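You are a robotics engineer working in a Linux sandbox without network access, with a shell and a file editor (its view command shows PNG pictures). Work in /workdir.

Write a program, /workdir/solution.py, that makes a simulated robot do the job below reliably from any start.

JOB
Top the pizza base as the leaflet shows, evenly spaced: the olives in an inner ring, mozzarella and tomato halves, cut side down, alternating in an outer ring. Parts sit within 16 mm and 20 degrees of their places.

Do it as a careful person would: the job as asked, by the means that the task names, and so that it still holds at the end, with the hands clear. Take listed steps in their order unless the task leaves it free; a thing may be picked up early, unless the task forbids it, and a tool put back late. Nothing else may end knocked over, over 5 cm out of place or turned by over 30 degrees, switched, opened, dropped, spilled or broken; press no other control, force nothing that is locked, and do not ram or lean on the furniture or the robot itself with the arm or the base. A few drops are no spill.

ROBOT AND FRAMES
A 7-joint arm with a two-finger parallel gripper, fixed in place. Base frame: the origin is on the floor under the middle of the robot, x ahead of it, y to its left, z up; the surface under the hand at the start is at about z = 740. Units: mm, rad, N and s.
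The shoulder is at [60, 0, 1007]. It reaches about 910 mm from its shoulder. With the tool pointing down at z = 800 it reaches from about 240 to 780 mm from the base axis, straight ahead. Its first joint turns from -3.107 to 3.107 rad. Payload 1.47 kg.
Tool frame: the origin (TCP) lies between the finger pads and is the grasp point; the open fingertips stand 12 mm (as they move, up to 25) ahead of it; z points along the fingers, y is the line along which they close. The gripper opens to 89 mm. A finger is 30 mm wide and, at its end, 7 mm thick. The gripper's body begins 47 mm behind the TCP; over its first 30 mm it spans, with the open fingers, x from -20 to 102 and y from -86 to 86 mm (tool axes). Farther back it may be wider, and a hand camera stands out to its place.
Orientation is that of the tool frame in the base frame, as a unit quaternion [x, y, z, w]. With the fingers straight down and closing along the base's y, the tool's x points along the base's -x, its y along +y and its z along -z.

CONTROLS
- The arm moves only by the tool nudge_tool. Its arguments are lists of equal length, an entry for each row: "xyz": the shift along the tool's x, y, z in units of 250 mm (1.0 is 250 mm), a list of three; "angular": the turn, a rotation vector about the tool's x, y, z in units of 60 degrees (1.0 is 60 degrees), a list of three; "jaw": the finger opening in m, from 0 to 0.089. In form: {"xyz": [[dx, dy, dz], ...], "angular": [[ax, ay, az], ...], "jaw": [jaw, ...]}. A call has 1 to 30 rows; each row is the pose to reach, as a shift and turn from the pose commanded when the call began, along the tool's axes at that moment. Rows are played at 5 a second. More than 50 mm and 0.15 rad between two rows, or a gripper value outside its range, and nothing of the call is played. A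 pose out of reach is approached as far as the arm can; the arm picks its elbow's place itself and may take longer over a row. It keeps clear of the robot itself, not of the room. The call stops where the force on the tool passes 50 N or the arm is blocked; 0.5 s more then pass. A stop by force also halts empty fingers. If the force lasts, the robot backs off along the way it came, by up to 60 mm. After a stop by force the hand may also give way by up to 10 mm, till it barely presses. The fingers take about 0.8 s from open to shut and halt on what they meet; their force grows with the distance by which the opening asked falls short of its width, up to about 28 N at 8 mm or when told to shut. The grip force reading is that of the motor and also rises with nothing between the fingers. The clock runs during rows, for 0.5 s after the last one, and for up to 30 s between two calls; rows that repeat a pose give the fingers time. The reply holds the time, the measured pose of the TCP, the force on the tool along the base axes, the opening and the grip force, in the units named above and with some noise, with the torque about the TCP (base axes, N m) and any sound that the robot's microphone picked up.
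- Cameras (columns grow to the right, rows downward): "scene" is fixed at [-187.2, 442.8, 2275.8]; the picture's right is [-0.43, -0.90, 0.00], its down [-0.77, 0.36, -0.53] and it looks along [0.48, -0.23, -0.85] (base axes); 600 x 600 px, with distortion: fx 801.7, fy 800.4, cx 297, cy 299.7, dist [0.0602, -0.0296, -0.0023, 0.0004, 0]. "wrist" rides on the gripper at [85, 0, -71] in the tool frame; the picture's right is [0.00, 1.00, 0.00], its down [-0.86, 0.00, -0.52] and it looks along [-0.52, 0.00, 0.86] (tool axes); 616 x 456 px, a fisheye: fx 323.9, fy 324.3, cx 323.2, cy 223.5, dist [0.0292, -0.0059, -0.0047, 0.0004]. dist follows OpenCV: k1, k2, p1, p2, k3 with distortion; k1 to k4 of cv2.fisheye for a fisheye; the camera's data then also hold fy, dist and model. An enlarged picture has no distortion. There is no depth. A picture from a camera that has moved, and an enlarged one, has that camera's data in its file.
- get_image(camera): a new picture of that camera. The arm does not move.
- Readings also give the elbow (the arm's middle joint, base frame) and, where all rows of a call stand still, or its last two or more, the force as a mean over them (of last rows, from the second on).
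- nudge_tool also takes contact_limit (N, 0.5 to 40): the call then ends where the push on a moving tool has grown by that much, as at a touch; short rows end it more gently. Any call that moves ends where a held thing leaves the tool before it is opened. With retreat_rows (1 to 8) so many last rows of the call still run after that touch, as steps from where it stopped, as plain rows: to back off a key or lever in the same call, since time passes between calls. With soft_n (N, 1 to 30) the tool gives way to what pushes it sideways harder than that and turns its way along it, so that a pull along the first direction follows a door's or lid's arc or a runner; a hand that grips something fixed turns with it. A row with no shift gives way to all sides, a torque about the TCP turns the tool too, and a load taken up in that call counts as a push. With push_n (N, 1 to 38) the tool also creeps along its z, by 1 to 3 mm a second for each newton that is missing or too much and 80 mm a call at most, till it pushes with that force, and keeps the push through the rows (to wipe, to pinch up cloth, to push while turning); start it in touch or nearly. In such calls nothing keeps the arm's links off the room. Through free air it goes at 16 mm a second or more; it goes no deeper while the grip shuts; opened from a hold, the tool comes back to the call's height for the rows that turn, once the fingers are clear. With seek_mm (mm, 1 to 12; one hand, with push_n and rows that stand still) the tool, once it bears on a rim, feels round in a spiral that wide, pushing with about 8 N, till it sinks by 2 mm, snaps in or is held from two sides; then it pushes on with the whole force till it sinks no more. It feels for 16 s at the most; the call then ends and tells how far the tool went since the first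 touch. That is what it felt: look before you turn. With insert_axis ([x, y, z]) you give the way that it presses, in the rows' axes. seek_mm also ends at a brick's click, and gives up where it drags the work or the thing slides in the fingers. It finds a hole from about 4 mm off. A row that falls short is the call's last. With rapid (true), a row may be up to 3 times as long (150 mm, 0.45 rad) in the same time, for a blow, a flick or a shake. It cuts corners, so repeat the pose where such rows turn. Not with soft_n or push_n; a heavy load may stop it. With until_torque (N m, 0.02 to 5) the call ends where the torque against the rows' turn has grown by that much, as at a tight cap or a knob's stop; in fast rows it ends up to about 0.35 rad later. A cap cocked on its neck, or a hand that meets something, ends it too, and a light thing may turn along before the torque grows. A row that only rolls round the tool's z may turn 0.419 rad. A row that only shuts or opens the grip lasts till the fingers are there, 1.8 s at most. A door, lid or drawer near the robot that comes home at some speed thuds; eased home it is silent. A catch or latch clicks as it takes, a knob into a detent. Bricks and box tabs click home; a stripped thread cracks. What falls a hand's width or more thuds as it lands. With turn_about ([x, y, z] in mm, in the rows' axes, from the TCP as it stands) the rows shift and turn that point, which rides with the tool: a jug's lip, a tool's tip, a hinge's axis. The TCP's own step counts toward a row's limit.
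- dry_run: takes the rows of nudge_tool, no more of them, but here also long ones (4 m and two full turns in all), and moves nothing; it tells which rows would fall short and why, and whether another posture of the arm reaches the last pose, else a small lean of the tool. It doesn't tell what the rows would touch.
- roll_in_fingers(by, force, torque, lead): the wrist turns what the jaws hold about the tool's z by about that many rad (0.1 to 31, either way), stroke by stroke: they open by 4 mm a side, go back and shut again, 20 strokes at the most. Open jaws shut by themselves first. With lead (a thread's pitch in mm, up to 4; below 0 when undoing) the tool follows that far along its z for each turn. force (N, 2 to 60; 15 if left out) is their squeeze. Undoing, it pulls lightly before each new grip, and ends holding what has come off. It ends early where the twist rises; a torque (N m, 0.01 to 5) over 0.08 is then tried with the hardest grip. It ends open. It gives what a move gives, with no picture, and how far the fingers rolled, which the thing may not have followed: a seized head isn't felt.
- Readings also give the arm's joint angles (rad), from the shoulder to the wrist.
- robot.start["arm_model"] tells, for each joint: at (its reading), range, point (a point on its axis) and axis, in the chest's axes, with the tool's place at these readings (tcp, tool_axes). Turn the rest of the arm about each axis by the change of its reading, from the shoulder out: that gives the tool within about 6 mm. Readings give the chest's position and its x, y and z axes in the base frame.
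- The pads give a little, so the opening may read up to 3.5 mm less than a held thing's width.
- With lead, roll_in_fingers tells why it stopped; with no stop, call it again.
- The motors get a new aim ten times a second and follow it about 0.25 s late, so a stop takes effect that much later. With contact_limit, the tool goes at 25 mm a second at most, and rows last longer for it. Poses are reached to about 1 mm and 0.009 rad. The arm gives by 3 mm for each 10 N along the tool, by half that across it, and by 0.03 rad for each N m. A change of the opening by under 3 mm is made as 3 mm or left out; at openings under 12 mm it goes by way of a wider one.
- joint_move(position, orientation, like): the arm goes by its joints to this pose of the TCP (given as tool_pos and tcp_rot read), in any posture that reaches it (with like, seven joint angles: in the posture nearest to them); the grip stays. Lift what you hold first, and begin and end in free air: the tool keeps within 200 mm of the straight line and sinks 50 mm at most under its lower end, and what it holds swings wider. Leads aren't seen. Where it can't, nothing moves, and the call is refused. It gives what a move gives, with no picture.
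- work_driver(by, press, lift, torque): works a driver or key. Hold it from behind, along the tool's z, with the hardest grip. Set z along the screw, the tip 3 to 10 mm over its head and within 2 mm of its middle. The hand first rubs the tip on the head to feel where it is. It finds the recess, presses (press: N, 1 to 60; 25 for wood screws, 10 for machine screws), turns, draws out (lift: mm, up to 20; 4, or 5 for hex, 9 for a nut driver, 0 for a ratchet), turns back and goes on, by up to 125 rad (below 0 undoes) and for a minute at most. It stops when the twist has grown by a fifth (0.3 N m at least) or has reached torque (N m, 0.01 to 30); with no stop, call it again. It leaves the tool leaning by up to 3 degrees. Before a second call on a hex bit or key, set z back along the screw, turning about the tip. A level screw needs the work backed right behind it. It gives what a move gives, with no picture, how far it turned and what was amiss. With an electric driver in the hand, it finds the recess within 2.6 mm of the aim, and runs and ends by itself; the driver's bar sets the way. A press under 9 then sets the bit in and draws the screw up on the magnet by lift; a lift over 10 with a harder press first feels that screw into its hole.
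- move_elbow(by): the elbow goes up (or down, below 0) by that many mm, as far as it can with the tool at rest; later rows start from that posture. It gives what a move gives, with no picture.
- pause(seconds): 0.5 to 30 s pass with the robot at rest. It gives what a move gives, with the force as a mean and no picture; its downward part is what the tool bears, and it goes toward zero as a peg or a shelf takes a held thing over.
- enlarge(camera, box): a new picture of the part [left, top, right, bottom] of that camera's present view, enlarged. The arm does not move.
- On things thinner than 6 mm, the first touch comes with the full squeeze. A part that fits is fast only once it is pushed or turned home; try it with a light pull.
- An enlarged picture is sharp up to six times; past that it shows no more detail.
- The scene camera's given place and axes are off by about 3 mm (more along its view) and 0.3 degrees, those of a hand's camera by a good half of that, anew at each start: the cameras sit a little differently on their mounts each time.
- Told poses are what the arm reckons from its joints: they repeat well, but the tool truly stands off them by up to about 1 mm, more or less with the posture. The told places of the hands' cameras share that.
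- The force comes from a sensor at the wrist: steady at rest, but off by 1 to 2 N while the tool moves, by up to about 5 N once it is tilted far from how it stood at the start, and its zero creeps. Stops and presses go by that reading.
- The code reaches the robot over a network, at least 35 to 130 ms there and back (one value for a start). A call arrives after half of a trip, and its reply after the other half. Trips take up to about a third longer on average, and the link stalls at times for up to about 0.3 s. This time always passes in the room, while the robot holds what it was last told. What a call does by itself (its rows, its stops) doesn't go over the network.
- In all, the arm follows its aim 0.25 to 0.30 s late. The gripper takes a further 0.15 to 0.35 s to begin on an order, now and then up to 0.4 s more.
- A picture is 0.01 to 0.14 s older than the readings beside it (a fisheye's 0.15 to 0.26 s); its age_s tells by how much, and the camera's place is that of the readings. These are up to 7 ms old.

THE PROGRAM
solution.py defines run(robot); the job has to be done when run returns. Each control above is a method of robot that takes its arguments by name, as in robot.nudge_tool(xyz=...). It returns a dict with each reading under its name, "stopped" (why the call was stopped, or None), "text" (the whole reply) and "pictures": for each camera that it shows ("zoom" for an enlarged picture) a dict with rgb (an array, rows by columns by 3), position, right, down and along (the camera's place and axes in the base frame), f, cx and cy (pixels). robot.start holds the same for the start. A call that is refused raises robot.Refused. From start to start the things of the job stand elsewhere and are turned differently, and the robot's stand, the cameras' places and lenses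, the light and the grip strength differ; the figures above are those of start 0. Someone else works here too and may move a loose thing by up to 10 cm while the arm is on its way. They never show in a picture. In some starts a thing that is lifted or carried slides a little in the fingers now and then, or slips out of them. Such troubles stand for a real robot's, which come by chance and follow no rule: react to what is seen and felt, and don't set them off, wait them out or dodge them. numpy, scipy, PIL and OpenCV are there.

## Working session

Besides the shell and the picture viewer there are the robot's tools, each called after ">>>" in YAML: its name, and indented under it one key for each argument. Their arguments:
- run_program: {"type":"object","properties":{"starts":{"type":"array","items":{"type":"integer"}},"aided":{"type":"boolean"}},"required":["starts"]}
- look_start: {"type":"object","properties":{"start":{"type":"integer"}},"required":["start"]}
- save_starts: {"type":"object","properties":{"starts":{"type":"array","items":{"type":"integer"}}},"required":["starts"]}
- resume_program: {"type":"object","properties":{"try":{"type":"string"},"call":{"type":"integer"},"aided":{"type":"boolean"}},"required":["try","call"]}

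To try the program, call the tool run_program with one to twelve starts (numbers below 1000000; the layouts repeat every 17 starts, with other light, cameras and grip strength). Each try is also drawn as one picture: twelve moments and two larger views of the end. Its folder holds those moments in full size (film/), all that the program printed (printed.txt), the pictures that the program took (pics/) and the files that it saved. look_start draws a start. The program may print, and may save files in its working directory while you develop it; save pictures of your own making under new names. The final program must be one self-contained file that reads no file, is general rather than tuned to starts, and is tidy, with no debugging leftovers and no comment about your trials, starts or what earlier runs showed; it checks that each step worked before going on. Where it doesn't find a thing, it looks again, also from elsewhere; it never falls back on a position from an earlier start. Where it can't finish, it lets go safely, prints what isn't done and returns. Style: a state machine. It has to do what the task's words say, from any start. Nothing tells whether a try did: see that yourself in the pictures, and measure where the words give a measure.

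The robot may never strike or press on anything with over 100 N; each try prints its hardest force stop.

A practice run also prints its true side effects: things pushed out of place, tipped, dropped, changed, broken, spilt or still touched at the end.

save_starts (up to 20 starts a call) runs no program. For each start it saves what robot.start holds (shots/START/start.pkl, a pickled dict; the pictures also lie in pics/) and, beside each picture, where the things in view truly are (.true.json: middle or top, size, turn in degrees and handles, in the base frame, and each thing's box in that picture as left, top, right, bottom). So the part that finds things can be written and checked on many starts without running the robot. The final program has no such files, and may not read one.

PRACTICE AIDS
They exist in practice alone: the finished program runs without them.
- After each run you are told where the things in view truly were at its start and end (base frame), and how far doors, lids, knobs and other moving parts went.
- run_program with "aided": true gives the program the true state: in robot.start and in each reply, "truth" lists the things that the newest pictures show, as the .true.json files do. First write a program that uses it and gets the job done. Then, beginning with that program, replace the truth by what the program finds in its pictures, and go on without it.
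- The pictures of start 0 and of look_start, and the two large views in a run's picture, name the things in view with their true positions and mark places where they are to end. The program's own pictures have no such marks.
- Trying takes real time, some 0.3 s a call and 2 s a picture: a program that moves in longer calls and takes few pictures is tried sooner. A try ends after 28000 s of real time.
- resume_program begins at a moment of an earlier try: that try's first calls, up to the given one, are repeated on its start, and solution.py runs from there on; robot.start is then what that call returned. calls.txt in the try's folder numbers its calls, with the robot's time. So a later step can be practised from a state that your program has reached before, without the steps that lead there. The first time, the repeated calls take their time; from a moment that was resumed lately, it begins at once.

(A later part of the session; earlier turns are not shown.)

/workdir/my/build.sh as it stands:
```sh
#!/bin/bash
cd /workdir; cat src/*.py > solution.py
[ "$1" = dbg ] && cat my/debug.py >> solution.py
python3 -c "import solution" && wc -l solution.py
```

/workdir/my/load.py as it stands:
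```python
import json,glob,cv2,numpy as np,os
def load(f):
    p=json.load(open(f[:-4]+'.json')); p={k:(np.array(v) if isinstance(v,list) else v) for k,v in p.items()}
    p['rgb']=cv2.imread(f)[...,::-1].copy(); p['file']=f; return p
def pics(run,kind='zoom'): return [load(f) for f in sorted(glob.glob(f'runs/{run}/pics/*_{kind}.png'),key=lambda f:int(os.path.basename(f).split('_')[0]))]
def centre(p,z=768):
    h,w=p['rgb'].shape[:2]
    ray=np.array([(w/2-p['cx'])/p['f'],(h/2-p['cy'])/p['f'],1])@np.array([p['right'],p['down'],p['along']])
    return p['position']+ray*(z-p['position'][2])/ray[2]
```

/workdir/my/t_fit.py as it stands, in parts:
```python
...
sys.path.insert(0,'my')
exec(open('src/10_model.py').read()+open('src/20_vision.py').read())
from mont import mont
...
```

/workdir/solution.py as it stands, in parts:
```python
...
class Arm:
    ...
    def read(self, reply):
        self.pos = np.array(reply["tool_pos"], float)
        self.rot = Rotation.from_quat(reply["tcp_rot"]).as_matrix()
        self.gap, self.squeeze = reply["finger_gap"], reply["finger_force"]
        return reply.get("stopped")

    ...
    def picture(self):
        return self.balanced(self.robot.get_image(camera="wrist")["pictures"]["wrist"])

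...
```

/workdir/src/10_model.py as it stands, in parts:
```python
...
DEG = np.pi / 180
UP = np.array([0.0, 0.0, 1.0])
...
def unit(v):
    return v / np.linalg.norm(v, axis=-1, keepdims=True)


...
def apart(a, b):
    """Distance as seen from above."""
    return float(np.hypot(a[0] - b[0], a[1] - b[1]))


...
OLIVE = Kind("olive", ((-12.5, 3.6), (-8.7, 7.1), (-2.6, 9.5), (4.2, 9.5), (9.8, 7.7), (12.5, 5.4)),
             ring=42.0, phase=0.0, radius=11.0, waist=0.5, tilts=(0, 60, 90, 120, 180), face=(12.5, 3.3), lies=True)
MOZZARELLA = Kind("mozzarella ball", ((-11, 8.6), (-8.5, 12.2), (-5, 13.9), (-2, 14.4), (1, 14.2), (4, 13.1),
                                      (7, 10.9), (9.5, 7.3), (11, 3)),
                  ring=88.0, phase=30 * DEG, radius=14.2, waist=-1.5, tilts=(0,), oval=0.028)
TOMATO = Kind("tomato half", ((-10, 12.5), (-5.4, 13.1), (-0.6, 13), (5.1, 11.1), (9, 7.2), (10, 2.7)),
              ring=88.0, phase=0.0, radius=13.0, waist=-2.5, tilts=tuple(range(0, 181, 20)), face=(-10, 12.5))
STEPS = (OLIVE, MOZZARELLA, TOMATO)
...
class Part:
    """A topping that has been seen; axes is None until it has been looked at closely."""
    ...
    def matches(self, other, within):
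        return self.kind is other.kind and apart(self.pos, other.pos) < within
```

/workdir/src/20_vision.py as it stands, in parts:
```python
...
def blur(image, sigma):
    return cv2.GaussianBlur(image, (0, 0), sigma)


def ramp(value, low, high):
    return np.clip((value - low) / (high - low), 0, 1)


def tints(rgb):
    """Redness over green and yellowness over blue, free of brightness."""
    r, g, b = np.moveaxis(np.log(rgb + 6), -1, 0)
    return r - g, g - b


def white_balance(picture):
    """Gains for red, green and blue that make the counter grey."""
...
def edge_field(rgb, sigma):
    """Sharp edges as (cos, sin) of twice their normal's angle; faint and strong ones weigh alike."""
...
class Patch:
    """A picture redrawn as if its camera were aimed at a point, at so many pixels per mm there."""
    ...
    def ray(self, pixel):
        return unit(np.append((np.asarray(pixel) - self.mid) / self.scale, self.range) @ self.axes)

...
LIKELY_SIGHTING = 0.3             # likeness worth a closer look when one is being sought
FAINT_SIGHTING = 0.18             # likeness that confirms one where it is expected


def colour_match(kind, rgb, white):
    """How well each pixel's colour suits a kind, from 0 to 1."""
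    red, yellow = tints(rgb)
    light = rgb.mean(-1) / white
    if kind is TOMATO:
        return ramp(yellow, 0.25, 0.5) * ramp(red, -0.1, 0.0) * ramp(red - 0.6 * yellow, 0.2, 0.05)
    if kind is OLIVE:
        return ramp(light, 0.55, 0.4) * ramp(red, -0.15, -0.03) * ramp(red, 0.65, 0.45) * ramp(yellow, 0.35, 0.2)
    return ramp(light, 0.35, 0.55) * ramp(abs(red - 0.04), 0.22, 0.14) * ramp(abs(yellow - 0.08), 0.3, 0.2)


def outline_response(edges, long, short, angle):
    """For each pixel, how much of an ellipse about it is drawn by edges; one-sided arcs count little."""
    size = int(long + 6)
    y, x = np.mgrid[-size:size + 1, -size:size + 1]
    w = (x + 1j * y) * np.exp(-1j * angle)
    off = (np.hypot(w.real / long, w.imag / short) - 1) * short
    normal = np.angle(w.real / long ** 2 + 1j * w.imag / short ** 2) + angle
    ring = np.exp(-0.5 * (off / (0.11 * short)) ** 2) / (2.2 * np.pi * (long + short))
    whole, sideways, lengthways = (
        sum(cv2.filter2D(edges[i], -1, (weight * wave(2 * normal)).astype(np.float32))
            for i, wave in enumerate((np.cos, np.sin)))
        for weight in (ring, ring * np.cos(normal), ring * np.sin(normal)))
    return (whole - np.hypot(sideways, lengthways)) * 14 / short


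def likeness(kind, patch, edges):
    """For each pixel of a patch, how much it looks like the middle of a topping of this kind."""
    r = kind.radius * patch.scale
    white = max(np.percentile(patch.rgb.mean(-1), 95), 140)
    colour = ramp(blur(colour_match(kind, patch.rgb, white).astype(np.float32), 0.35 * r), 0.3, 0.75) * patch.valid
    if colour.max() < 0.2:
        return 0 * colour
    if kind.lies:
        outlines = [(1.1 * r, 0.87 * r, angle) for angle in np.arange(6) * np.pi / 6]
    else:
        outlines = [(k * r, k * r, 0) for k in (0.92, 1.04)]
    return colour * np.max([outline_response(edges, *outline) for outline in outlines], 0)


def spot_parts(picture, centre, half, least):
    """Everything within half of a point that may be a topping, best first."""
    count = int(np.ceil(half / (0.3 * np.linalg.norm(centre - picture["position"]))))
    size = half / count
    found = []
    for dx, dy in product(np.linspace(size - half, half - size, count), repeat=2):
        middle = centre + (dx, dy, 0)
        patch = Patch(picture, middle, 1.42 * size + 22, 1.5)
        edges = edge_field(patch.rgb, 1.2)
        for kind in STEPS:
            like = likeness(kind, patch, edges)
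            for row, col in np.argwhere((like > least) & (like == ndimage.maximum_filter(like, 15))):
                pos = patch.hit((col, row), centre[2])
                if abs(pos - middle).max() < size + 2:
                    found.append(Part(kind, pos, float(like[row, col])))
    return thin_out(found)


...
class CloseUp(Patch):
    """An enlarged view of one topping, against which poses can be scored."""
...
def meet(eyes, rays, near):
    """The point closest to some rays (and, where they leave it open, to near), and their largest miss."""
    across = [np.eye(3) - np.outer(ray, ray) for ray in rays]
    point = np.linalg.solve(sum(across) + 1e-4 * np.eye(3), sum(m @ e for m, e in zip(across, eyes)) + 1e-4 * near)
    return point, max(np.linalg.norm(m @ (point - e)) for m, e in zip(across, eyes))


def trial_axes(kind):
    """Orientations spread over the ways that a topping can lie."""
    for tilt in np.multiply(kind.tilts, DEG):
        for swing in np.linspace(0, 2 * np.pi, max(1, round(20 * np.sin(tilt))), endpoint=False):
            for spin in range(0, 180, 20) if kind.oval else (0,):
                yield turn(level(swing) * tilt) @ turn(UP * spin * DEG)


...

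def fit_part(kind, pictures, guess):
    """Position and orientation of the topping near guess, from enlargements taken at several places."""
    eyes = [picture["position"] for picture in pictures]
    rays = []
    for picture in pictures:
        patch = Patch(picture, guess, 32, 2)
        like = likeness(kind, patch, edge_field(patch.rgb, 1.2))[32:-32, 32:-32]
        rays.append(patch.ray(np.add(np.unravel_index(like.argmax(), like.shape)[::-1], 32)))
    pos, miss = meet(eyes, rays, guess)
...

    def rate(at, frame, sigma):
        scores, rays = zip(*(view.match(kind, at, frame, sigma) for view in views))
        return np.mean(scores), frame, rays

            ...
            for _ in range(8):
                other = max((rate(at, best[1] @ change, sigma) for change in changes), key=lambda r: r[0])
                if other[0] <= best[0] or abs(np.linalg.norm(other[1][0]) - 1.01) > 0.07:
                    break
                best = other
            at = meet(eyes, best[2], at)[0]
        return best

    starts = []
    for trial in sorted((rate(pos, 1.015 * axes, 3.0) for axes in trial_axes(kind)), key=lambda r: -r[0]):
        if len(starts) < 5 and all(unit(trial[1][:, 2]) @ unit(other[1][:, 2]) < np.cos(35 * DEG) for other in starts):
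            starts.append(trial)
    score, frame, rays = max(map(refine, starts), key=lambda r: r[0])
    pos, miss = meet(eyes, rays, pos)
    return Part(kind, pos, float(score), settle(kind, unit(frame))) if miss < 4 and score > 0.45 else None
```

View /workdir/my/m0.png

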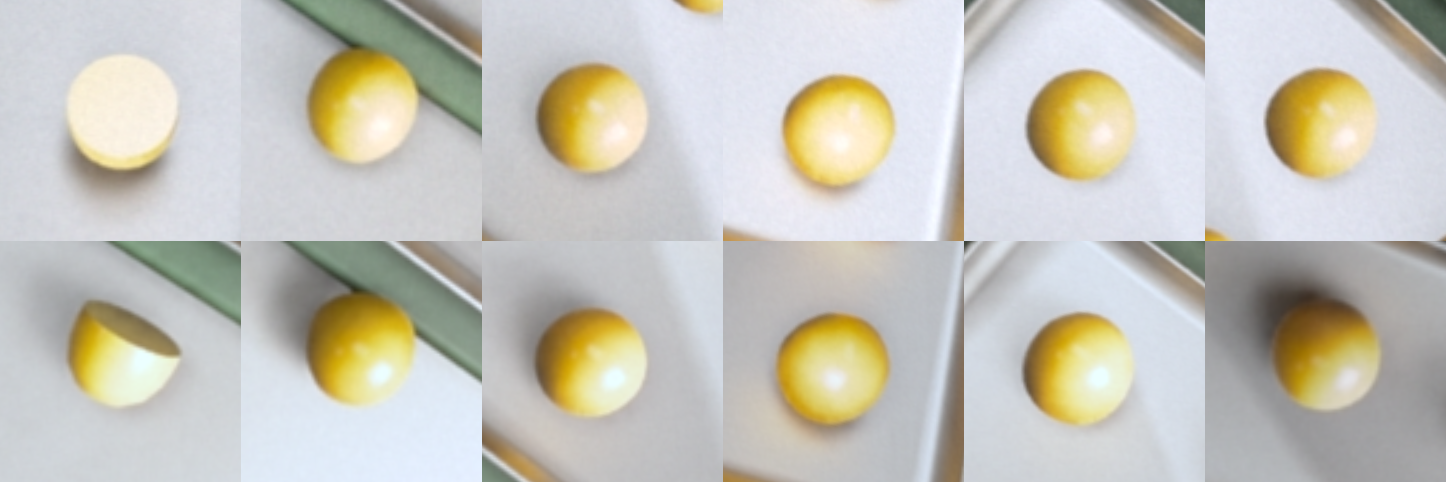

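```bash
cd /workdir && python3 - <<'E'
def sub(f,a,b):
    s=open(f).read(); assert s.count(a)==1,(f,a,s.count(a))
    open(f,'w').write(s.replace(a,b))
def between(f,a,b,new):
    s=open(f).read(); i=s.index(a); j=s.index(b,i) if b else len(s)
    open(f,'w').write(s[:i]+new+s[j:])
f='src/20_vision.py'
between(f,'def colour_match(','def outline_response(','''def colour_match(dark, rgb):
    """How well each pixel's colour suits an olive (dark) or one of the round toppings, from 0 to 1."""
    red, yellow = tints(rgb)
    light = rgb.mean(-1) / max(np.percentile(rgb.mean(-1), 95), 140)
    if dark:
        return ramp(light, 0.55, 0.4) * ramp(red, -0.15, -0.03) * ramp(red, 0.65, 0.45) * ramp(yellow, 0.35, 0.2)
    pale = ramp(light, 0.35, 0.55) * ramp(abs(red - 0.03), 0.22, 0.14) * ramp(abs(yellow - 0.1), 0.35, 0.25)
    return np.maximum(pale, yellowness(rgb))


def yellowness(rgb):
    red, yellow = tints(rgb)
    return ramp(yellow, 0.25, 0.45) * ramp(red, -0.12, -0.04) * ramp(red - 0.6 * yellow, 0.15, 0.0)


def yellow_share(patch, pixel):
    """How much of the round topping at a pixel is yellow. Glare can bleach most of a tomato half."""
    rows, cols = np.indices(patch.valid.shape)
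    return yellowness(patch.rgb[np.hypot(cols - pixel[0], rows - pixel[1]) < 11.5 * patch.scale]).mean()


''')
between(f,'def likeness(','def spot_parts(','''def likeness(dark, patch, edges):
    """For each pixel of a patch, how much it looks like the middle of an olive (dark) or of a round topping."""
    colour = ramp(blur(colour_match(dark, patch.rgb).astype(np.float32), 4.3 * patch.scale), 0.3, 0.75) * patch.valid
    if colour.max() < 0.2:
        return 0 * colour
    outlines = [(12.1, 9.6, k * np.pi / 6) for k in range(6)] if dark else [(r, r, 0) for r in (12, 13.4, 14.8)]
    return colour * np.max([outline_response(edges, long * patch.scale, short * patch.scale, angle)
                            for long, short, angle in outlines], 0)


''')
sub(f,'''        for kind in STEPS:
            like = likeness(kind, patch, edges)
''','''        for dark in (True, False):
            like = likeness(dark, patch, edges)
''')
sub(f,'''                    found.append(Part(kind, pos,''','''                    kind = OLIVE if dark else TOMATO if yellow_share(patch, (col, row)) > YELLOW_SHARE else MOZZARELLA
                    found.append(Part(kind, pos,''')
sub(f,'''FAINT_SIGHTING = 0.18             # likeness that confirms one where it is expected
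''','''FAINT_SIGHTING = 0.18             # likeness that confirms one where it is expected
YELLOW_SHARE = 0.12               # a round topping that shows more yellow is a tomato half
''')
between(f,'def fit_part(','    def rate(at, frame','''def fit_part(pictures, guess):
    """What the topping near a sighting is and how it lies, from enlargements taken at several places."""
    eyes = [picture["position"] for picture in pictures]
    patches = [Patch(picture, guess.pos, 32, 2) for picture in pictures]
    likes = [likeness(guess.kind is OLIVE, patch, edge_field(patch.rgb, 1.2))[32:-32, 32:-32] for patch in patches]
    pixels = [np.add(np.unravel_index(like.argmax(), like.shape)[::-1], 32) for like in likes]
    pos, miss = meet(eyes, [patch.ray(pixel) for patch, pixel in zip(patches, pixels)], guess.pos)
    if miss > 7 or np.linalg.norm(pos - guess.pos) > 35:
        return None
    kind = guess.kind
    if kind is not OLIVE:
        below = [yellow_share(patch, patch.pixels(pos - 5 * UP)) for patch in patches]
        kind = TOMATO if sorted(below)[-2] > YELLOW_SHARE / 2 else MOZZARELLA
    views = [CloseUp(picture, pos) for picture in pictures]
    free_axes = np.eye(3)[2:] if kind.oval else np.eye(3)[:2]

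''')
sub(f,'''    starts = []
    for trial in sorted((rate(pos, 1.015 * axes, 3.0) for axes in trial_axes(kind)), key=lambda r: -r[0]):
''','''    trials = [rate(pos, 1.015 * axes, 3.0) for axes in trial_axes(kind)]
    if kind is TOMATO:            # where the cut faces up, it may be the cut that was sighted rather than the body
        trials += [rate(pos + depth * axes[:, 2], 1.015 * axes, 3.0)
                   for axes in trial_axes(kind) if axes[2, 2] < -0.3 for depth in (4, 8)]
    starts = []
    for trial in sorted(trials, key=lambda r: -r[0]):
''')
sub('src/10_model.py','''        return self.kind is other.kind and apart(self.pos, other.pos) < within''','''        """Whether two sightings may be of one topping; from a single view the round kinds can be mixed up."""
        return (self.kind is OLIVE) == (other.kind is OLIVE) and apart(self.pos, other.pos) < within''')
E
cat > my/t_fit4.py <<'E'
import sys,pickle,time,glob; sys.path[:0]=['.','my']
import re
src=open('solution.py').read().replace("score, frame, rays = max(map(refine, starts), key=lambda r: r[0])","ALL[:]=list(map(refine, starts)); score, frame, rays = max(ALL, key=lambda r: r[0])").replace("        kind = TOMATO if sorted(below)","        BEL[:]=below\n        kind = TOMATO if sorted(below)")
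ALL=[];BEL=[]
exec(src)
from load import *
D=[(f[9:-4],*pickle.load(open(f,'rb'))) for f in sorted(glob.glob('runs/02*/look_*.pkl'))]
Z=pics('019_start2'); g=white_balance(pics('019_start2','wrist')[0])
for k,gs in ((-11,(410,147,768)),(-4,(681,-112,775))):
    P=[dict(p,rgb=p['rgb']*g) for p in (Z[k+3:k+6] if k==-11 else Z[k:k+3])]
    D.append(('019',TOMATO.name,P,np.array(gs,float),dict(centre=gs,tilt=180)))
for f,name,P,guess,T in D:
    if name=='olive' and len(sys.argv)<2: continue
    kind=[k for k in STEPS if k.name==name][0]; ALL.clear()
    t=time.time(); p=fit_part(P,Part(kind,guess)); c=np.array(T.get('centre',T.get('middle')))
    if p is None: print(f,'None',T['tilt'],np.round(BEL,2),[round(r[0],2) for r in ALL]); continue
    print(f,p.kind.name[0],'tilt',T['tilt'],'lean',round(p.lean/DEG),'err',(p.pos-c).round(1),'y',np.round(BEL,2),sorted([(round(float(r[0]),2),round(np.arccos(unit(r[1])[2,2].clip(-1,1))/DEG)) for r in ALL])[::-1][:4],round(time.time()-t,1))
E
my/build.sh && python3 my/t_fit4.py
```

```text
1238 solution.py
start102/look_0 t tilt 0 lean 0 err [-0.7  1.2 -1.9] y [0.96 0.94 0.91] [(0.84, 6), (0.84, 3), (0.83, 2), (0.82, 8)] 0.7
start102/look_1 t tilt 0 lean 0 err [-0.8  0.7 -1.1] y [0.96 0.95 0.89] [(0.85, 7), (0.84, 10), (0.84, 3), (0.72, 177)] 0.6
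start102/look_2 t tilt 46 lean 49 err [-0.2  1.1 -0.3] y [0.97 0.9  0.86] [(0.71, 49), (0.71, 49), (0.54, 33), (0.54, 22)] 0.6
start103/look_0 t tilt 135 lean 140 err [ 2.3  0.3 -1.6] y [1.   0.93 0.82] [(0.69, 140), (0.56, 25), (0.56, 22), (0.51, 15)] 0.6
start103/look_1 t tilt 0 lean 0 err [ 1.1  0.7 -3. ] y [0.97 0.95 0.95] [(0.86, 10), (0.86, 4), (0.72, 173), (0.63, 99)] 0.6
start103/look_2 t tilt 0 lean 0 err [ 1.4  0.1 -2.7] y [0.96 0.97 0.94] [(0.84, 6), (0.83, 1), (0.69, 172), (0.62, 98)] 0.6
start104/look_0 t tilt 180 lean 175 err [ 0.1  1.3 -0.2] y [0.87 0.98 1.  ] [(0.71, 175), (0.62, 51), (0.62, 20), (0.62, 20)] 0.5
start104/look_1 t tilt 37 lean 43 err [ 2.6 -0.2 -2.3] y [0.98 0.95 0.83] [(0.68, 43), (0.54, 40), (0.51, 160), (0.5, 59)] 0.6
start104/look_2 t tilt 0 lean 0 err [ 2.2  0.2 -1.7] y [0.96 0.95 0.95] [(0.83, 5), (0.83, 1), (0.71, 173), (0.6, 100)] 0.6
start106/look_0 t tilt 38 lean 43 err [ 1.6  1.4 -0.2] y [0.98 0.81 0.92] [(0.68, 43), (0.68, 43), (0.58, 163), (0.58, 27)] 0.6
start106/look_1 t tilt 43 lean 48 err [ 2.4 -0.9 -0.9] y [0.97 0.93 0.87] [(0.69, 49), (0.69, 48), (0.54, 21), (0.53, 42)] 0.6
start106/look_2 t tilt 0 lean 0 err [ 1.1 -0.1 -0.9] y [0.97 0.97 0.95] [(0.78, 10), (0.77, 5), (0.7, 170), (0.69, 168)] 0.6
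start107/look_0 t tilt 135 lean 137 err [-0.5  0.6 -5.4] y [0.99 0.94 0.85] [(0.67, 137), (0.55, 19), (0.55, 18), (0.54, 32)] 0.6
start107/look_1 t tilt 0 lean 0 err [-1.3  0.7 -6.4] y [0.96 0.95 0.93] [(0.84, 4), (0.83, 3), (0.68, 175), (0.61, 64)] 0.6
start107/look_2 t tilt 0 lean 0 err [-1.5  1.1 -7.3] y [0.96 0.97 0.91] [(0.83, 2), (0.83, 2), (0.7, 175), (0.58, 122)] 0.5
start108/look_0 t tilt 0 lean 0 err [ 0.9  0.2 -0.6] y [0.98 0.93 0.92] [(0.87, 0), (0.86, 3), (0.74, 172), (0.74, 171)] 0.6
start108/look_1 t tilt 0 lean 0 err [ 0.6  0.7 -0.6] y [0.98 0.94 0.92] [(0.87, 4), (0.87, 2), (0.86, 0), (0.73, 177)] 0.6
start108/look_2 t tilt 0 lean 0 err [-0.2 -0.9 -1.7] y [0.98 0.95 0.96] [(0.86, 2), (0.86, 2), (0.86, 1), (0.72, 174)] 0.6
start109/look_0 t tilt 135 lean 129 err [1.3 0.7 1.5] y [1.   0.99 0.93] [(0.76, 129), (0.62, 16), (0.61, 168), (0.61, 63)] 0.5
start109/look_1 t tilt 0 lean 0 err [ 0.3  1.  -0.1] y [0.95 0.9  0.96] [(0.85, 2), (0.85, 0), (0.84, 3), (0.7, 178)] 0.6
start109/look_2 t tilt 0 lean 0 err [ 0.2 -0.4 -0.1] y [0.95 0.96 0.94] [(0.83, 3), (0.82, 0), (0.7, 173), (0.69, 176)] 0.6
start111/look_0 t tilt 39 lean 43 err [-0.4 -1.1  1.3] y [0.91 0.79 0.9 ] [(0.74, 43), (0.62, 70), (0.61, 165), (0.61, 40)] 0.5
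start111/look_1 t tilt 0 lean 0 err [-0.5  1.6 -1.5] y [0.71 0.88 0.91] [(0.83, 6), (0.82, 0), (0.71, 173), (0.69, 171)] 0.6
start111/look_2 t tilt 0 lean 0 err [ 62.4 -52.3  -0.5] y [0.77 0.93 0.96] [(0.79, 11), (0.79, 10), (0.67, 168), (0.66, 166)] 0.6
start115/look_0 t tilt 0 lean 0 err [-0.1 -0.5 -0.3] y [0.95 0.89 0.93] [(0.85, 6), (0.84, 4), (0.74, 175), (0.73, 174)] 0.6
start115/look_1 t tilt 0 lean 0 err [ 0.2 -0.3 -0.3] y [0.95 0.87 0.94] [(0.77, 5), (0.77, 4), (0.64, 175), (0.61, 65)] 0.6
start115/look_2 t tilt 36 lean 40 err [ 0.6 -0.3  0.2] y [0.96 0.82 0.9 ] [(0.75, 40), (0.62, 163), (0.62, 27), (0.61, 71)] 0.5
start121/look_0 None 0 [0.96 0.82 0.9 ] []
start121/look_1 t tilt 0 lean 0 err [42.4 32.1 -0.7] y [0.82 0.9  0.91] [(0.83, 4), (0.83, 4), (0.69, 177), (0.69, 174)] 0.6
start121/look_2 t tilt 0 lean 0 err [ 46.5 -29.3  -1.8] y [0.73 0.77 0.92] [(0.8, 9), (0.8, 7), (0.8, 3), (0.67, 178)] 0.6
start128/look_0 t tilt 110 lean 113 err [1.7 0.9 1.2] y [0.9  0.91 0.81] [(0.67, 113), (0.53, 80), (0.52, 79), (0.5, 10)] 0.5
start128/look_1 t tilt 39 lean 44 err [0.7 1.1 1.8] y [0.96 0.8  0.94] [(0.72, 46), (0.72, 44), (0.62, 164), (0.6, 27)] 0.5
start128/look_2 t tilt 0 lean 0 err [2.1 1.6 0.8] y [0.95 0.96 0.95] [(0.86, 4), (0.86, 3), (0.86, 1), (0.73, 176)] 0.6
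start138/look_0 t tilt 180 lean 173 err [-1.8  1.5  1.1] y [0.87 0.99 1.  ] [(0.68, 173), (0.62, 51), (0.61, 17), (0.6, 18)] 0.5
start138/look_1 t tilt 37 lean 43 err [ 2.1  1.8 -0.9] y [0.97 0.93 0.87] [(0.7, 43), (0.69, 42), (0.54, 37), (0.52, 162)] 0.6
start138/look_2 t tilt 0 lean 0 err [ 2.2  2.2 -0.2] y [0.97 0.95 0.95] [(0.83, 2), (0.82, 3), (0.69, 177), (0.6, 100)] 0.6
019 t tilt 180 lean 176 err [ -1.   -0.8 -22.8] y [0.87 0.98 1.  ] [(0.76, 176), (0.67, 47), (0.67, 14), (0.66, 47)] 0.5
019 t tilt 180 lean 172 err [ 0.6 -0.7 -4.2] y [1. 1. 1.] [(0.7, 172), (0.66, 12), (0.64, 54), (0.59, 34)] 0.5
```

```bash
cd /workdir; wc -l src/*.py; cat src/10_model.py src/20_vision.py
```

```text
  132 src/10_model.py
  294 src/20_vision.py
  145 src/30_scene.py
  191 src/40_arm.py
  183 src/50_plan.py
  293 src/60_job.py
 1238 total
"""Top a pizza base as its leaflet shows: olives, then mozzarella, then tomato halves.

Lengths are in mm and angles in rad, in the robot's base frame unless said otherwise.
"""
from dataclasses import dataclass, field
from functools import partial
from itertools import product
from typing import NamedTuple

import cv2
import numpy as np
from scipy import ndimage
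from scipy.spatial.transform import Rotation

DEG = np.pi / 180
UP = np.array([0.0, 0.0, 1.0])
COUNTER_Z = 740.0
BOARD_Z = COUNTER_Z + 14
SAUCE_Z = COUNTER_Z + 25
FOOD_Z = COUNTER_Z + 28           # about where the middle of a topping lies
TOP_Z = COUNTER_Z + 48            # nothing on the board is higher


def unit(v):
    return v / np.linalg.norm(v, axis=-1, keepdims=True)


def wrap(angle):
    return (angle + np.pi) % (2 * np.pi) - np.pi


def level(angle):
    """Horizontal unit vector(s) with this heading."""
    return np.stack([np.cos(angle), np.sin(angle), np.zeros_like(angle)], -1)


def heading(v):
    return float(np.arctan2(v[1], v[0]))


def turn(rotvec):
    return Rotation.from_rotvec(rotvec).as_matrix()


def apart(a, b):
    """Distance as seen from above."""
    return float(np.hypot(a[0] - b[0], a[1] - b[1]))


def at_height(pos, z):
    return np.array([pos[0], pos[1], z])


# ---------------------------------------------------------------- the recipe

@dataclass(eq=False)
class Kind:
    """One sort of topping. Its body is a profile of (z, radius) turned about its own z."""
    name: str
    profile: tuple
    ring: float                   # radius of its ring on the leaflet
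    phase: float                  # angle of its first place, from the leaflet's right
    radius: float                 # of its outline, roughly
    waist: float                  # z at which it is best gripped
    tilts: tuple                  # angles of its z from upright that are worth trying, in degrees
    face: tuple = None            # (z, radius) of a visible flat: the cut or the pit hole
    oval: float = 0.0             # by this share it is longer along its ring than across
    lies: bool = False            # its axis is level when it sits right
    points: np.ndarray = field(init=False)

    def __post_init__(self):
        angles = np.arange(32) * np.pi / 16
        around = level(angles) * (1 - self.oval * np.cos(2 * angles - 36 * DEG))[:, None]
        self.points = np.vstack([around * r + UP * z for z, r in self.profile])

    def lean(self, axis):
        """How far it is tipped from sitting right when its z points along axis."""
        rise = np.clip(axis[2], -1, 1)
        return abs(np.arcsin(rise)) if self.lies else np.arccos(rise)


OLIVE = Kind("olive", ((-12.5, 3.6), (-8.7, 7.1), (-2.6, 9.5), (4.2, 9.5), (9.8, 7.7), (12.5, 5.4)),
             ring=42.0, phase=0.0, radius=11.0, waist=0.5, tilts=(0, 60, 90, 120, 180), face=(12.5, 3.3), lies=True)
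MOZZARELLA = Kind("mozzarella ball", ((-11, 8.6), (-8.5, 12.2), (-5, 13.9), (-2, 14.4), (1, 14.2), (4, 13.1),
                                      (7, 10.9), (9.5, 7.3), (11, 3)),
                  ring=88.0, phase=30 * DEG, radius=14.2, waist=-1.5, tilts=(0,), oval=0.028)
TOMATO = Kind("tomato half", ((-10, 12.5), (-5.4, 13.1), (-0.6, 13), (5.1, 11.1), (9, 7.2), (10, 2.7)),
              ring=88.0, phase=0.0, radius=13.0, waist=-2.5, tilts=tuple(range(0, 181, 20)), face=(-10, 12.5))
STEPS = (OLIVE, MOZZARELLA, TOMATO)
PER_RING = 6
CLOSE_FIT = (9.0, 12 * DEG)       # a topping this near its place and heading is left alone
LOOSE_FIT = (12.5, 16 * DEG)      # this near will do where correcting has not helped

SAUCE_RADIUS = 114.5
PAN_RADIUS = 150.0
# The sauce's wavy rim shows how the base is turned: (waves per turn, amplitude, phase in degrees).
SAUCE_WAVES = ((3, 0.47, -122), (5, 0.64, 0), (7, 0.32, -43), (8, 0.27, -98), (10, 0.15, -148),
               (12, 0.15, -22), (13, 0.4, 116), (17, 0.16, 2), (18, 0.16, -65))


@dataclass(eq=False)
class Part:
    """A topping that has been seen; axes is None until it has been looked at closely."""
    kind: Kind
    pos: np.ndarray
    score: float = 1.0
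    axes: np.ndarray = None

    @property
    def body(self):
        return self.pos + self.kind.points @ self.axes.T

    @property
    def foot(self):
        return self.body[:, 2].min()

    @property
    def lean(self):
        return self.kind.lean(self.axes[:, 2])

    @property
    def yaw(self):
        """Heading of the side that faces outward on the leaflet."""
        return heading(self.axes[:, 2 if self.kind.lies else 0])

    @property
    def tipped(self):
        return self.lean > DEG

    def matches(self, other, within):
        """Whether two sightings may be of one topping; from a single view the round kinds can be mixed up."""
        return (self.kind is OLIVE) == (other.kind is OLIVE) and apart(self.pos, other.pos) < within


# ---------------------------------------------------------------- pictures

def project(picture, points):
    """Pixels at which the hand camera sees points; an enlarged picture is free of its fisheye."""
    axes = np.array([picture["right"], picture["down"], picture["along"]])
    v = (points - picture["position"]) @ axes.T
    if picture.get("model") == "fisheye":
        off = np.hypot(v[..., 0], v[..., 1]) + 1e-9
        theta = np.minimum(np.arctan2(off, v[..., 2]), np.pi / 2)
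        scale = theta * np.polyval([*picture["dist"][3::-1], 1], theta ** 2) / off
    else:
        scale = 1 / np.maximum(v[..., 2], 1.0)
    focal = picture["f"], picture.get("fy", picture["f"])
    return v[..., :2] * scale[..., None] * focal + (picture["cx"], picture["cy"])


def plan_grid(centre, half, pitch):
    """A level square of points; rows run along x and columns along y."""
    steps = np.arange(-half, half + pitch / 2, pitch)
    return centre + steps[:, None, None] * [1, 0, 0] + steps[None, :, None] * [0, 1, 0]


def sample(picture, grid, pitch):
    """Colours at a grid of points that lie pitch mm apart, and which of them are in the picture."""
    pixels = project(picture, grid).astype(np.float32)
    rgb = picture["rgb"].astype(np.float32)
    step = pitch * picture["f"] / np.linalg.norm(grid.mean((0, 1)) - picture["position"])
    if step > 1.2:
        rgb = cv2.GaussianBlur(rgb, (0, 0), 0.4 * step)
    inside = np.all((pixels >= 0) & (pixels <= np.array(rgb.shape[1::-1]) - 1), -1)
    return cv2.remap(rgb, pixels, None, cv2.INTER_LINEAR, borderMode=cv2.BORDER_REPLICATE), inside


def blur(image, sigma):
    return cv2.GaussianBlur(image, (0, 0), sigma)


def ramp(value, low, high):
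    return np.clip((value - low) / (high - low), 0, 1)


def tints(rgb):
    """Redness over green and yellowness over blue, free of brightness."""
    r, g, b = np.moveaxis(np.log(rgb + 6), -1, 0)
    return r - g, g - b


def white_balance(picture):
    """Gains for red, green and blue that make the counter grey."""
    rgb, inside = sample(picture, plan_grid(np.array([650.0, 0.0, COUNTER_Z]), 400, 8), 8)
    colours = np.stack(tints(rgb[inside & (rgb.mean(-1) > 70) & (rgb.max(-1) < 250)]), -1)
    cast = np.zeros(2)
    for spread in (0.2, 0.12, 0.08, 0.06):
        greys = colours[np.linalg.norm(colours - cast, axis=1) < spread]
        if len(greys) > 100:
            cast = np.median(greys, 0)
    return np.exp([-cast[0], 0, cast[1]]).astype(np.float32)


def edge_field(rgb, sigma):
    """Sharp edges as (cos, sin) of twice their normal's angle; faint and strong ones weigh alike."""
    bright = 100 * np.log(rgb + 12)
    band = blur(bright, sigma) - blur(bright, 3.5 * sigma)
    gx, gy = cv2.Scharr(band, -1, 1, 0) / 32, cv2.Scharr(band, -1, 0, 1) / 32
    xx, yy, xy = (blur((a * b).sum(-1), sigma) for a, b in ((gx, gx), (gy, gy), (gx, gy)))
    energy = xx + yy
    peak = ndimage.maximum_filter(energy, 2 * round(4 * sigma) + 1)
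    return np.stack([xx - yy, 2 * xy]) / (peak + 3 * np.median(energy) + 0.02)


class Patch:
    """A picture redrawn as if its camera were aimed at a point, at so many pixels per mm there."""

    def __init__(self, picture, centre, half, scale):
        self.eye, self.scale, self.mid = picture["position"], scale, round(half * scale)
        self.range = np.linalg.norm(centre - self.eye)
        along = unit(centre - self.eye)
        right = unit(np.cross(picture["down"], along))
        self.axes = np.array([right, np.cross(along, right), along])
        steps = np.arange(-self.mid, self.mid + 1) / scale
        grid = centre + steps[None, :, None] * self.axes[0] + steps[:, None, None] * self.axes[1]
        self.rgb, self.valid = sample(picture, grid, 1 / scale)

    def pixels(self, points):
        v = (points - self.eye) @ self.axes.T
        return self.mid + self.scale * self.range * v[..., :2] / v[..., 2:]

    def ray(self, pixel):
        return unit(np.append((np.asarray(pixel) - self.mid) / self.scale, self.range) @ self.axes)

    def hit(self, pixel, z):
        ray = self.ray(pixel)
        return self.eye + ray * (z - self.eye[2]) / ray[2]


# ---------------------------------------------------------------- spotting toppings

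CLEAR_SIGHTING = 0.4              # likeness that suggests a topping where none is known
LIKELY_SIGHTING = 0.3             # likeness worth a closer look when one is being sought
FAINT_SIGHTING = 0.18             # likeness that confirms one where it is expected
YELLOW_SHARE = 0.12               # a round topping that shows more yellow is a tomato half


def colour_match(dark, rgb):
    """How well each pixel's colour suits an olive (dark) or one of the round toppings, from 0 to 1."""
    red, yellow = tints(rgb)
    light = rgb.mean(-1) / max(np.percentile(rgb.mean(-1), 95), 140)
    if dark:
        return ramp(light, 0.55, 0.4) * ramp(red, -0.15, -0.03) * ramp(red, 0.65, 0.45) * ramp(yellow, 0.35, 0.2)
    pale = ramp(light, 0.35, 0.55) * ramp(abs(red - 0.03), 0.22, 0.14) * ramp(abs(yellow - 0.1), 0.35, 0.25)
    return np.maximum(pale, yellowness(rgb))


def yellowness(rgb):
    red, yellow = tints(rgb)
    return ramp(yellow, 0.25, 0.45) * ramp(red, -0.12, -0.04) * ramp(red - 0.6 * yellow, 0.15, 0.0)


def yellow_share(patch, pixel):
    """How much of the round topping at a pixel is yellow. Glare can bleach most of a tomato half."""
    rows, cols = np.indices(patch.valid.shape)
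    return yellowness(patch.rgb[np.hypot(cols - pixel[0], rows - pixel[1]) < 11.5 * patch.scale]).mean()


def outline_response(edges, long, short, angle):
    """For each pixel, how much of an ellipse about it is drawn by edges; one-sided arcs count little."""
    size = int(long + 6)
    y, x = np.mgrid[-size:size + 1, -size:size + 1]
    w = (x + 1j * y) * np.exp(-1j * angle)
    off = (np.hypot(w.real / long, w.imag / short) - 1) * short
    normal = np.angle(w.real / long ** 2 + 1j * w.imag / short ** 2) + angle
    ring = np.exp(-0.5 * (off / (0.11 * short)) ** 2) / (2.2 * np.pi * (long + short))
    whole, sideways, lengthways = (
        sum(cv2.filter2D(edges[i], -1, (weight * wave(2 * normal)).astype(np.float32))
            for i, wave in enumerate((np.cos, np.sin)))
        for weight in (ring, ring * np.cos(normal), ring * np.sin(normal)))
    return (whole - np.hypot(sideways, lengthways)) * 14 / short


def likeness(dark, patch, edges):
    """For each pixel of a patch, how much it looks like the middle of an olive (dark) or of a round topping."""
    colour = ramp(blur(colour_match(dark, patch.rgb).astype(np.float32), 4.3 * patch.scale), 0.3, 0.75) * patch.valid
    if colour.max() < 0.2:
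        return 0 * colour
    outlines = [(12.1, 9.6, k * np.pi / 6) for k in range(6)] if dark else [(r, r, 0) for r in (12, 13.4, 14.8)]
    return colour * np.max([outline_response(edges, long * patch.scale, short * patch.scale, angle)
                            for long, short, angle in outlines], 0)


def spot_parts(picture, centre, half, least):
    """Everything within half of a point that may be a topping, best first."""
    count = int(np.ceil(half / (0.3 * np.linalg.norm(centre - picture["position"]))))
    size = half / count
    found = []
    for dx, dy in product(np.linspace(size - half, half - size, count), repeat=2):
        middle = centre + (dx, dy, 0)
        patch = Patch(picture, middle, 1.42 * size + 22, 1.5)
        edges = edge_field(patch.rgb, 1.2)
        for dark in (True, False):
            like = likeness(dark, patch, edges)
            for row, col in np.argwhere((like > least) & (like == ndimage.maximum_filter(like, 15))):
                pos = patch.hit((col, row), centre[2])
                if abs(pos - middle).max() < size + 2:
                    kind = OLIVE if dark else TOMATO if yellow_share(patch, (col, row)) > YELLOW_SHARE else MOZZARELLA
                    found.append(Part(kind, pos, float(like[row, col])))
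    return thin_out(found)


def thin_out(parts):
    """Of sightings that overlap, keep the best."""
    kept = []
    for part in sorted(parts, key=lambda p: -p.score):
        if all(apart(part.pos, other.pos) > 16 for other in kept):
            kept.append(part)
    return kept


# ---------------------------------------------------------------- fitting a topping's pose

def along_loop(loop, count):
    """Evenly spaced points on a closed polygon, with the direction of the side that each is on."""
    sides = np.roll(loop, -1, 0) - loop
    ends = np.concatenate([[0], np.cumsum(np.hypot(*sides.T))])
    at = (np.arange(count) + 0.5) / count * ends[-1]
    side = np.searchsorted(ends, at) - 1
    points = loop[side] + sides[side] * ((at - ends[side]) / np.diff(ends)[side])[:, None]
    return points, np.arctan2(sides[side, 1], sides[side, 0])


class CloseUp(Patch):
    """An enlarged view of one topping, against which poses can be scored."""
    SCALE, PLAY = 6, 18           # pixels per mm; pixels by which an outline may be slid

    def __init__(self, picture, centre):
        super().__init__(picture, centre, 22, self.SCALE)
        edges = edge_field(self.rgb, 1.3)
        self.fields = {}
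        for sigma in (3.0, 1.2):
            soft = np.stack([blur(plane, sigma) for plane in edges]) * np.hypot(sigma, 1.4) / 1.4
            self.fields[sigma] = np.lib.stride_tricks.sliding_window_view(soft, (2 * self.PLAY + 1,) * 2, (1, 2))

    def support(self, points, direction, sigma):
        """Summed edge evidence for outline points, for every slide of the outline."""
        windows = self.fields[sigma]
        col, row = np.clip(np.round(points).astype(int) - self.PLAY, 0, windows.shape[1] - 1).T
        return -np.tensordot([np.cos(2 * direction), np.sin(2 * direction)], windows[:, row, col], 2)

    def match(self, kind, pos, axes, sigma):
        """Score of a pose, and the ray on which the topping's middle then lies."""
        hull = cv2.convexHull(self.pixels(pos + kind.points @ axes.T).astype(np.float32))[:, 0]
        total = self.support(*along_loop(hull, 64), sigma)
        if kind.face:
            z, r = kind.face
            if z * axes[:, 2] @ unit(self.eye - pos) > 0.2 * abs(z):
                rim = self.pixels(pos + (level(np.arange(24) * np.pi / 12) * r + UP * z) @ axes.T)
                points, direction = along_loop(rim, round(3.5 * r))
                inner = np.array([cv2.pointPolygonTest(hull, tuple(p), True) > self.scale for p in points])
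                total = total + self.support(points[inner], direction[inner], sigma) - 0.3 * inner.sum()
        row, col = np.unravel_index(total.argmax(), total.shape)
        return total[row, col] / 64, self.ray(self.pixels(pos) + (col - self.PLAY, row - self.PLAY))


def meet(eyes, rays, near):
    """The point closest to some rays (and, where they leave it open, to near), and their largest miss."""
    across = [np.eye(3) - np.outer(ray, ray) for ray in rays]
    point = np.linalg.solve(sum(across) + 1e-4 * np.eye(3), sum(m @ e for m, e in zip(across, eyes)) + 1e-4 * near)
    return point, max(np.linalg.norm(m @ (point - e)) for m, e in zip(across, eyes))


def trial_axes(kind):
    """Orientations spread over the ways that a topping can lie."""
    for tilt in np.multiply(kind.tilts, DEG):
        for swing in np.linspace(0, 2 * np.pi, max(1, round(20 * np.sin(tilt))), endpoint=False):
            for spin in range(0, 180, 20) if kind.oval else (0,):
                yield turn(level(swing) * tilt) @ turn(UP * spin * DEG)


def settle(kind, axes):
    """Take out a slight lean: nothing rests that way on a flat surface, so it is an error of the fit."""
    axis = axes[:, 2]
    lean = kind.lean(axis)
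    if not 0 < lean < 24 * DEG:
        return axes
    return turn(np.cross(axis, level(heading(axis)) if kind.lies else UP) * lean / np.sin(lean)) @ axes


def fit_part(pictures, guess):
    """What the topping near a sighting is and how it lies, from enlargements taken at several places."""
    eyes = [picture["position"] for picture in pictures]
    patches = [Patch(picture, guess.pos, 32, 2) for picture in pictures]
    likes = [likeness(guess.kind is OLIVE, patch, edge_field(patch.rgb, 1.2))[32:-32, 32:-32] for patch in patches]
    pixels = [np.add(np.unravel_index(like.argmax(), like.shape)[::-1], 32) for like in likes]
    pos, miss = meet(eyes, [patch.ray(pixel) for patch, pixel in zip(patches, pixels)], guess.pos)
    if miss > 7 or np.linalg.norm(pos - guess.pos) > 35:
        return None
    kind = guess.kind
    if kind is not OLIVE:
        below = [yellow_share(patch, patch.pixels(pos - 5 * UP)) for patch in patches]
        kind = TOMATO if sorted(below)[-2] > YELLOW_SHARE / 2 else MOZZARELLA
    views = [CloseUp(picture, pos) for picture in pictures]
    free_axes = np.eye(3)[2:] if kind.oval else np.eye(3)[:2]

    def rate(at, frame, sigma):
        scores, rays = zip(*(view.match(kind, at, frame, sigma) for view in views))
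        return np.mean(scores), frame, rays

    def refine(start):
        at = meet(eyes, start[2], pos)[0]
        best = start
        for step, sigma in ((10, 3.0), (6, 1.2), (3, 1.2)):
            changes = [turn(sign * step * DEG * axis) for axis in free_axes for sign in (1, -1)]
            changes += [np.eye(3) * (1 + sign * step / 500) for sign in (1, -1)]
            best = rate(at, best[1], sigma)
            for _ in range(8):
                other = max((rate(at, best[1] @ change, sigma) for change in changes), key=lambda r: r[0])
                if other[0] <= best[0] or abs(np.linalg.norm(other[1][0]) - 1.01) > 0.07:
                    break
                best = other
            at = meet(eyes, best[2], at)[0]
        return best

    trials = [rate(pos, 1.015 * axes, 3.0) for axes in trial_axes(kind)]
    if kind is TOMATO:            # where the cut faces up, it may be the cut that was sighted rather than the body
        trials += [rate(pos + depth * axes[:, 2], 1.015 * axes, 3.0)
                   for axes in trial_axes(kind) if axes[2, 2] < -0.3 for depth in (4, 8)]
    starts = []
    for trial in sorted(trials, key=lambda r: -r[0]):
        if len(starts) < 5 and all(unit(trial[1][:, 2]) @ unit(other[1][:, 2]) < np.cos(35 * DEG) for other in starts):
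            starts.append(trial)
    score, frame, rays = max(map(refine, starts), key=lambda r: r[0])
    pos, miss = meet(eyes, rays, pos)
    return Part(kind, pos, float(score), settle(kind, unit(frame))) if miss < 4 and score > 0.45 else None
```

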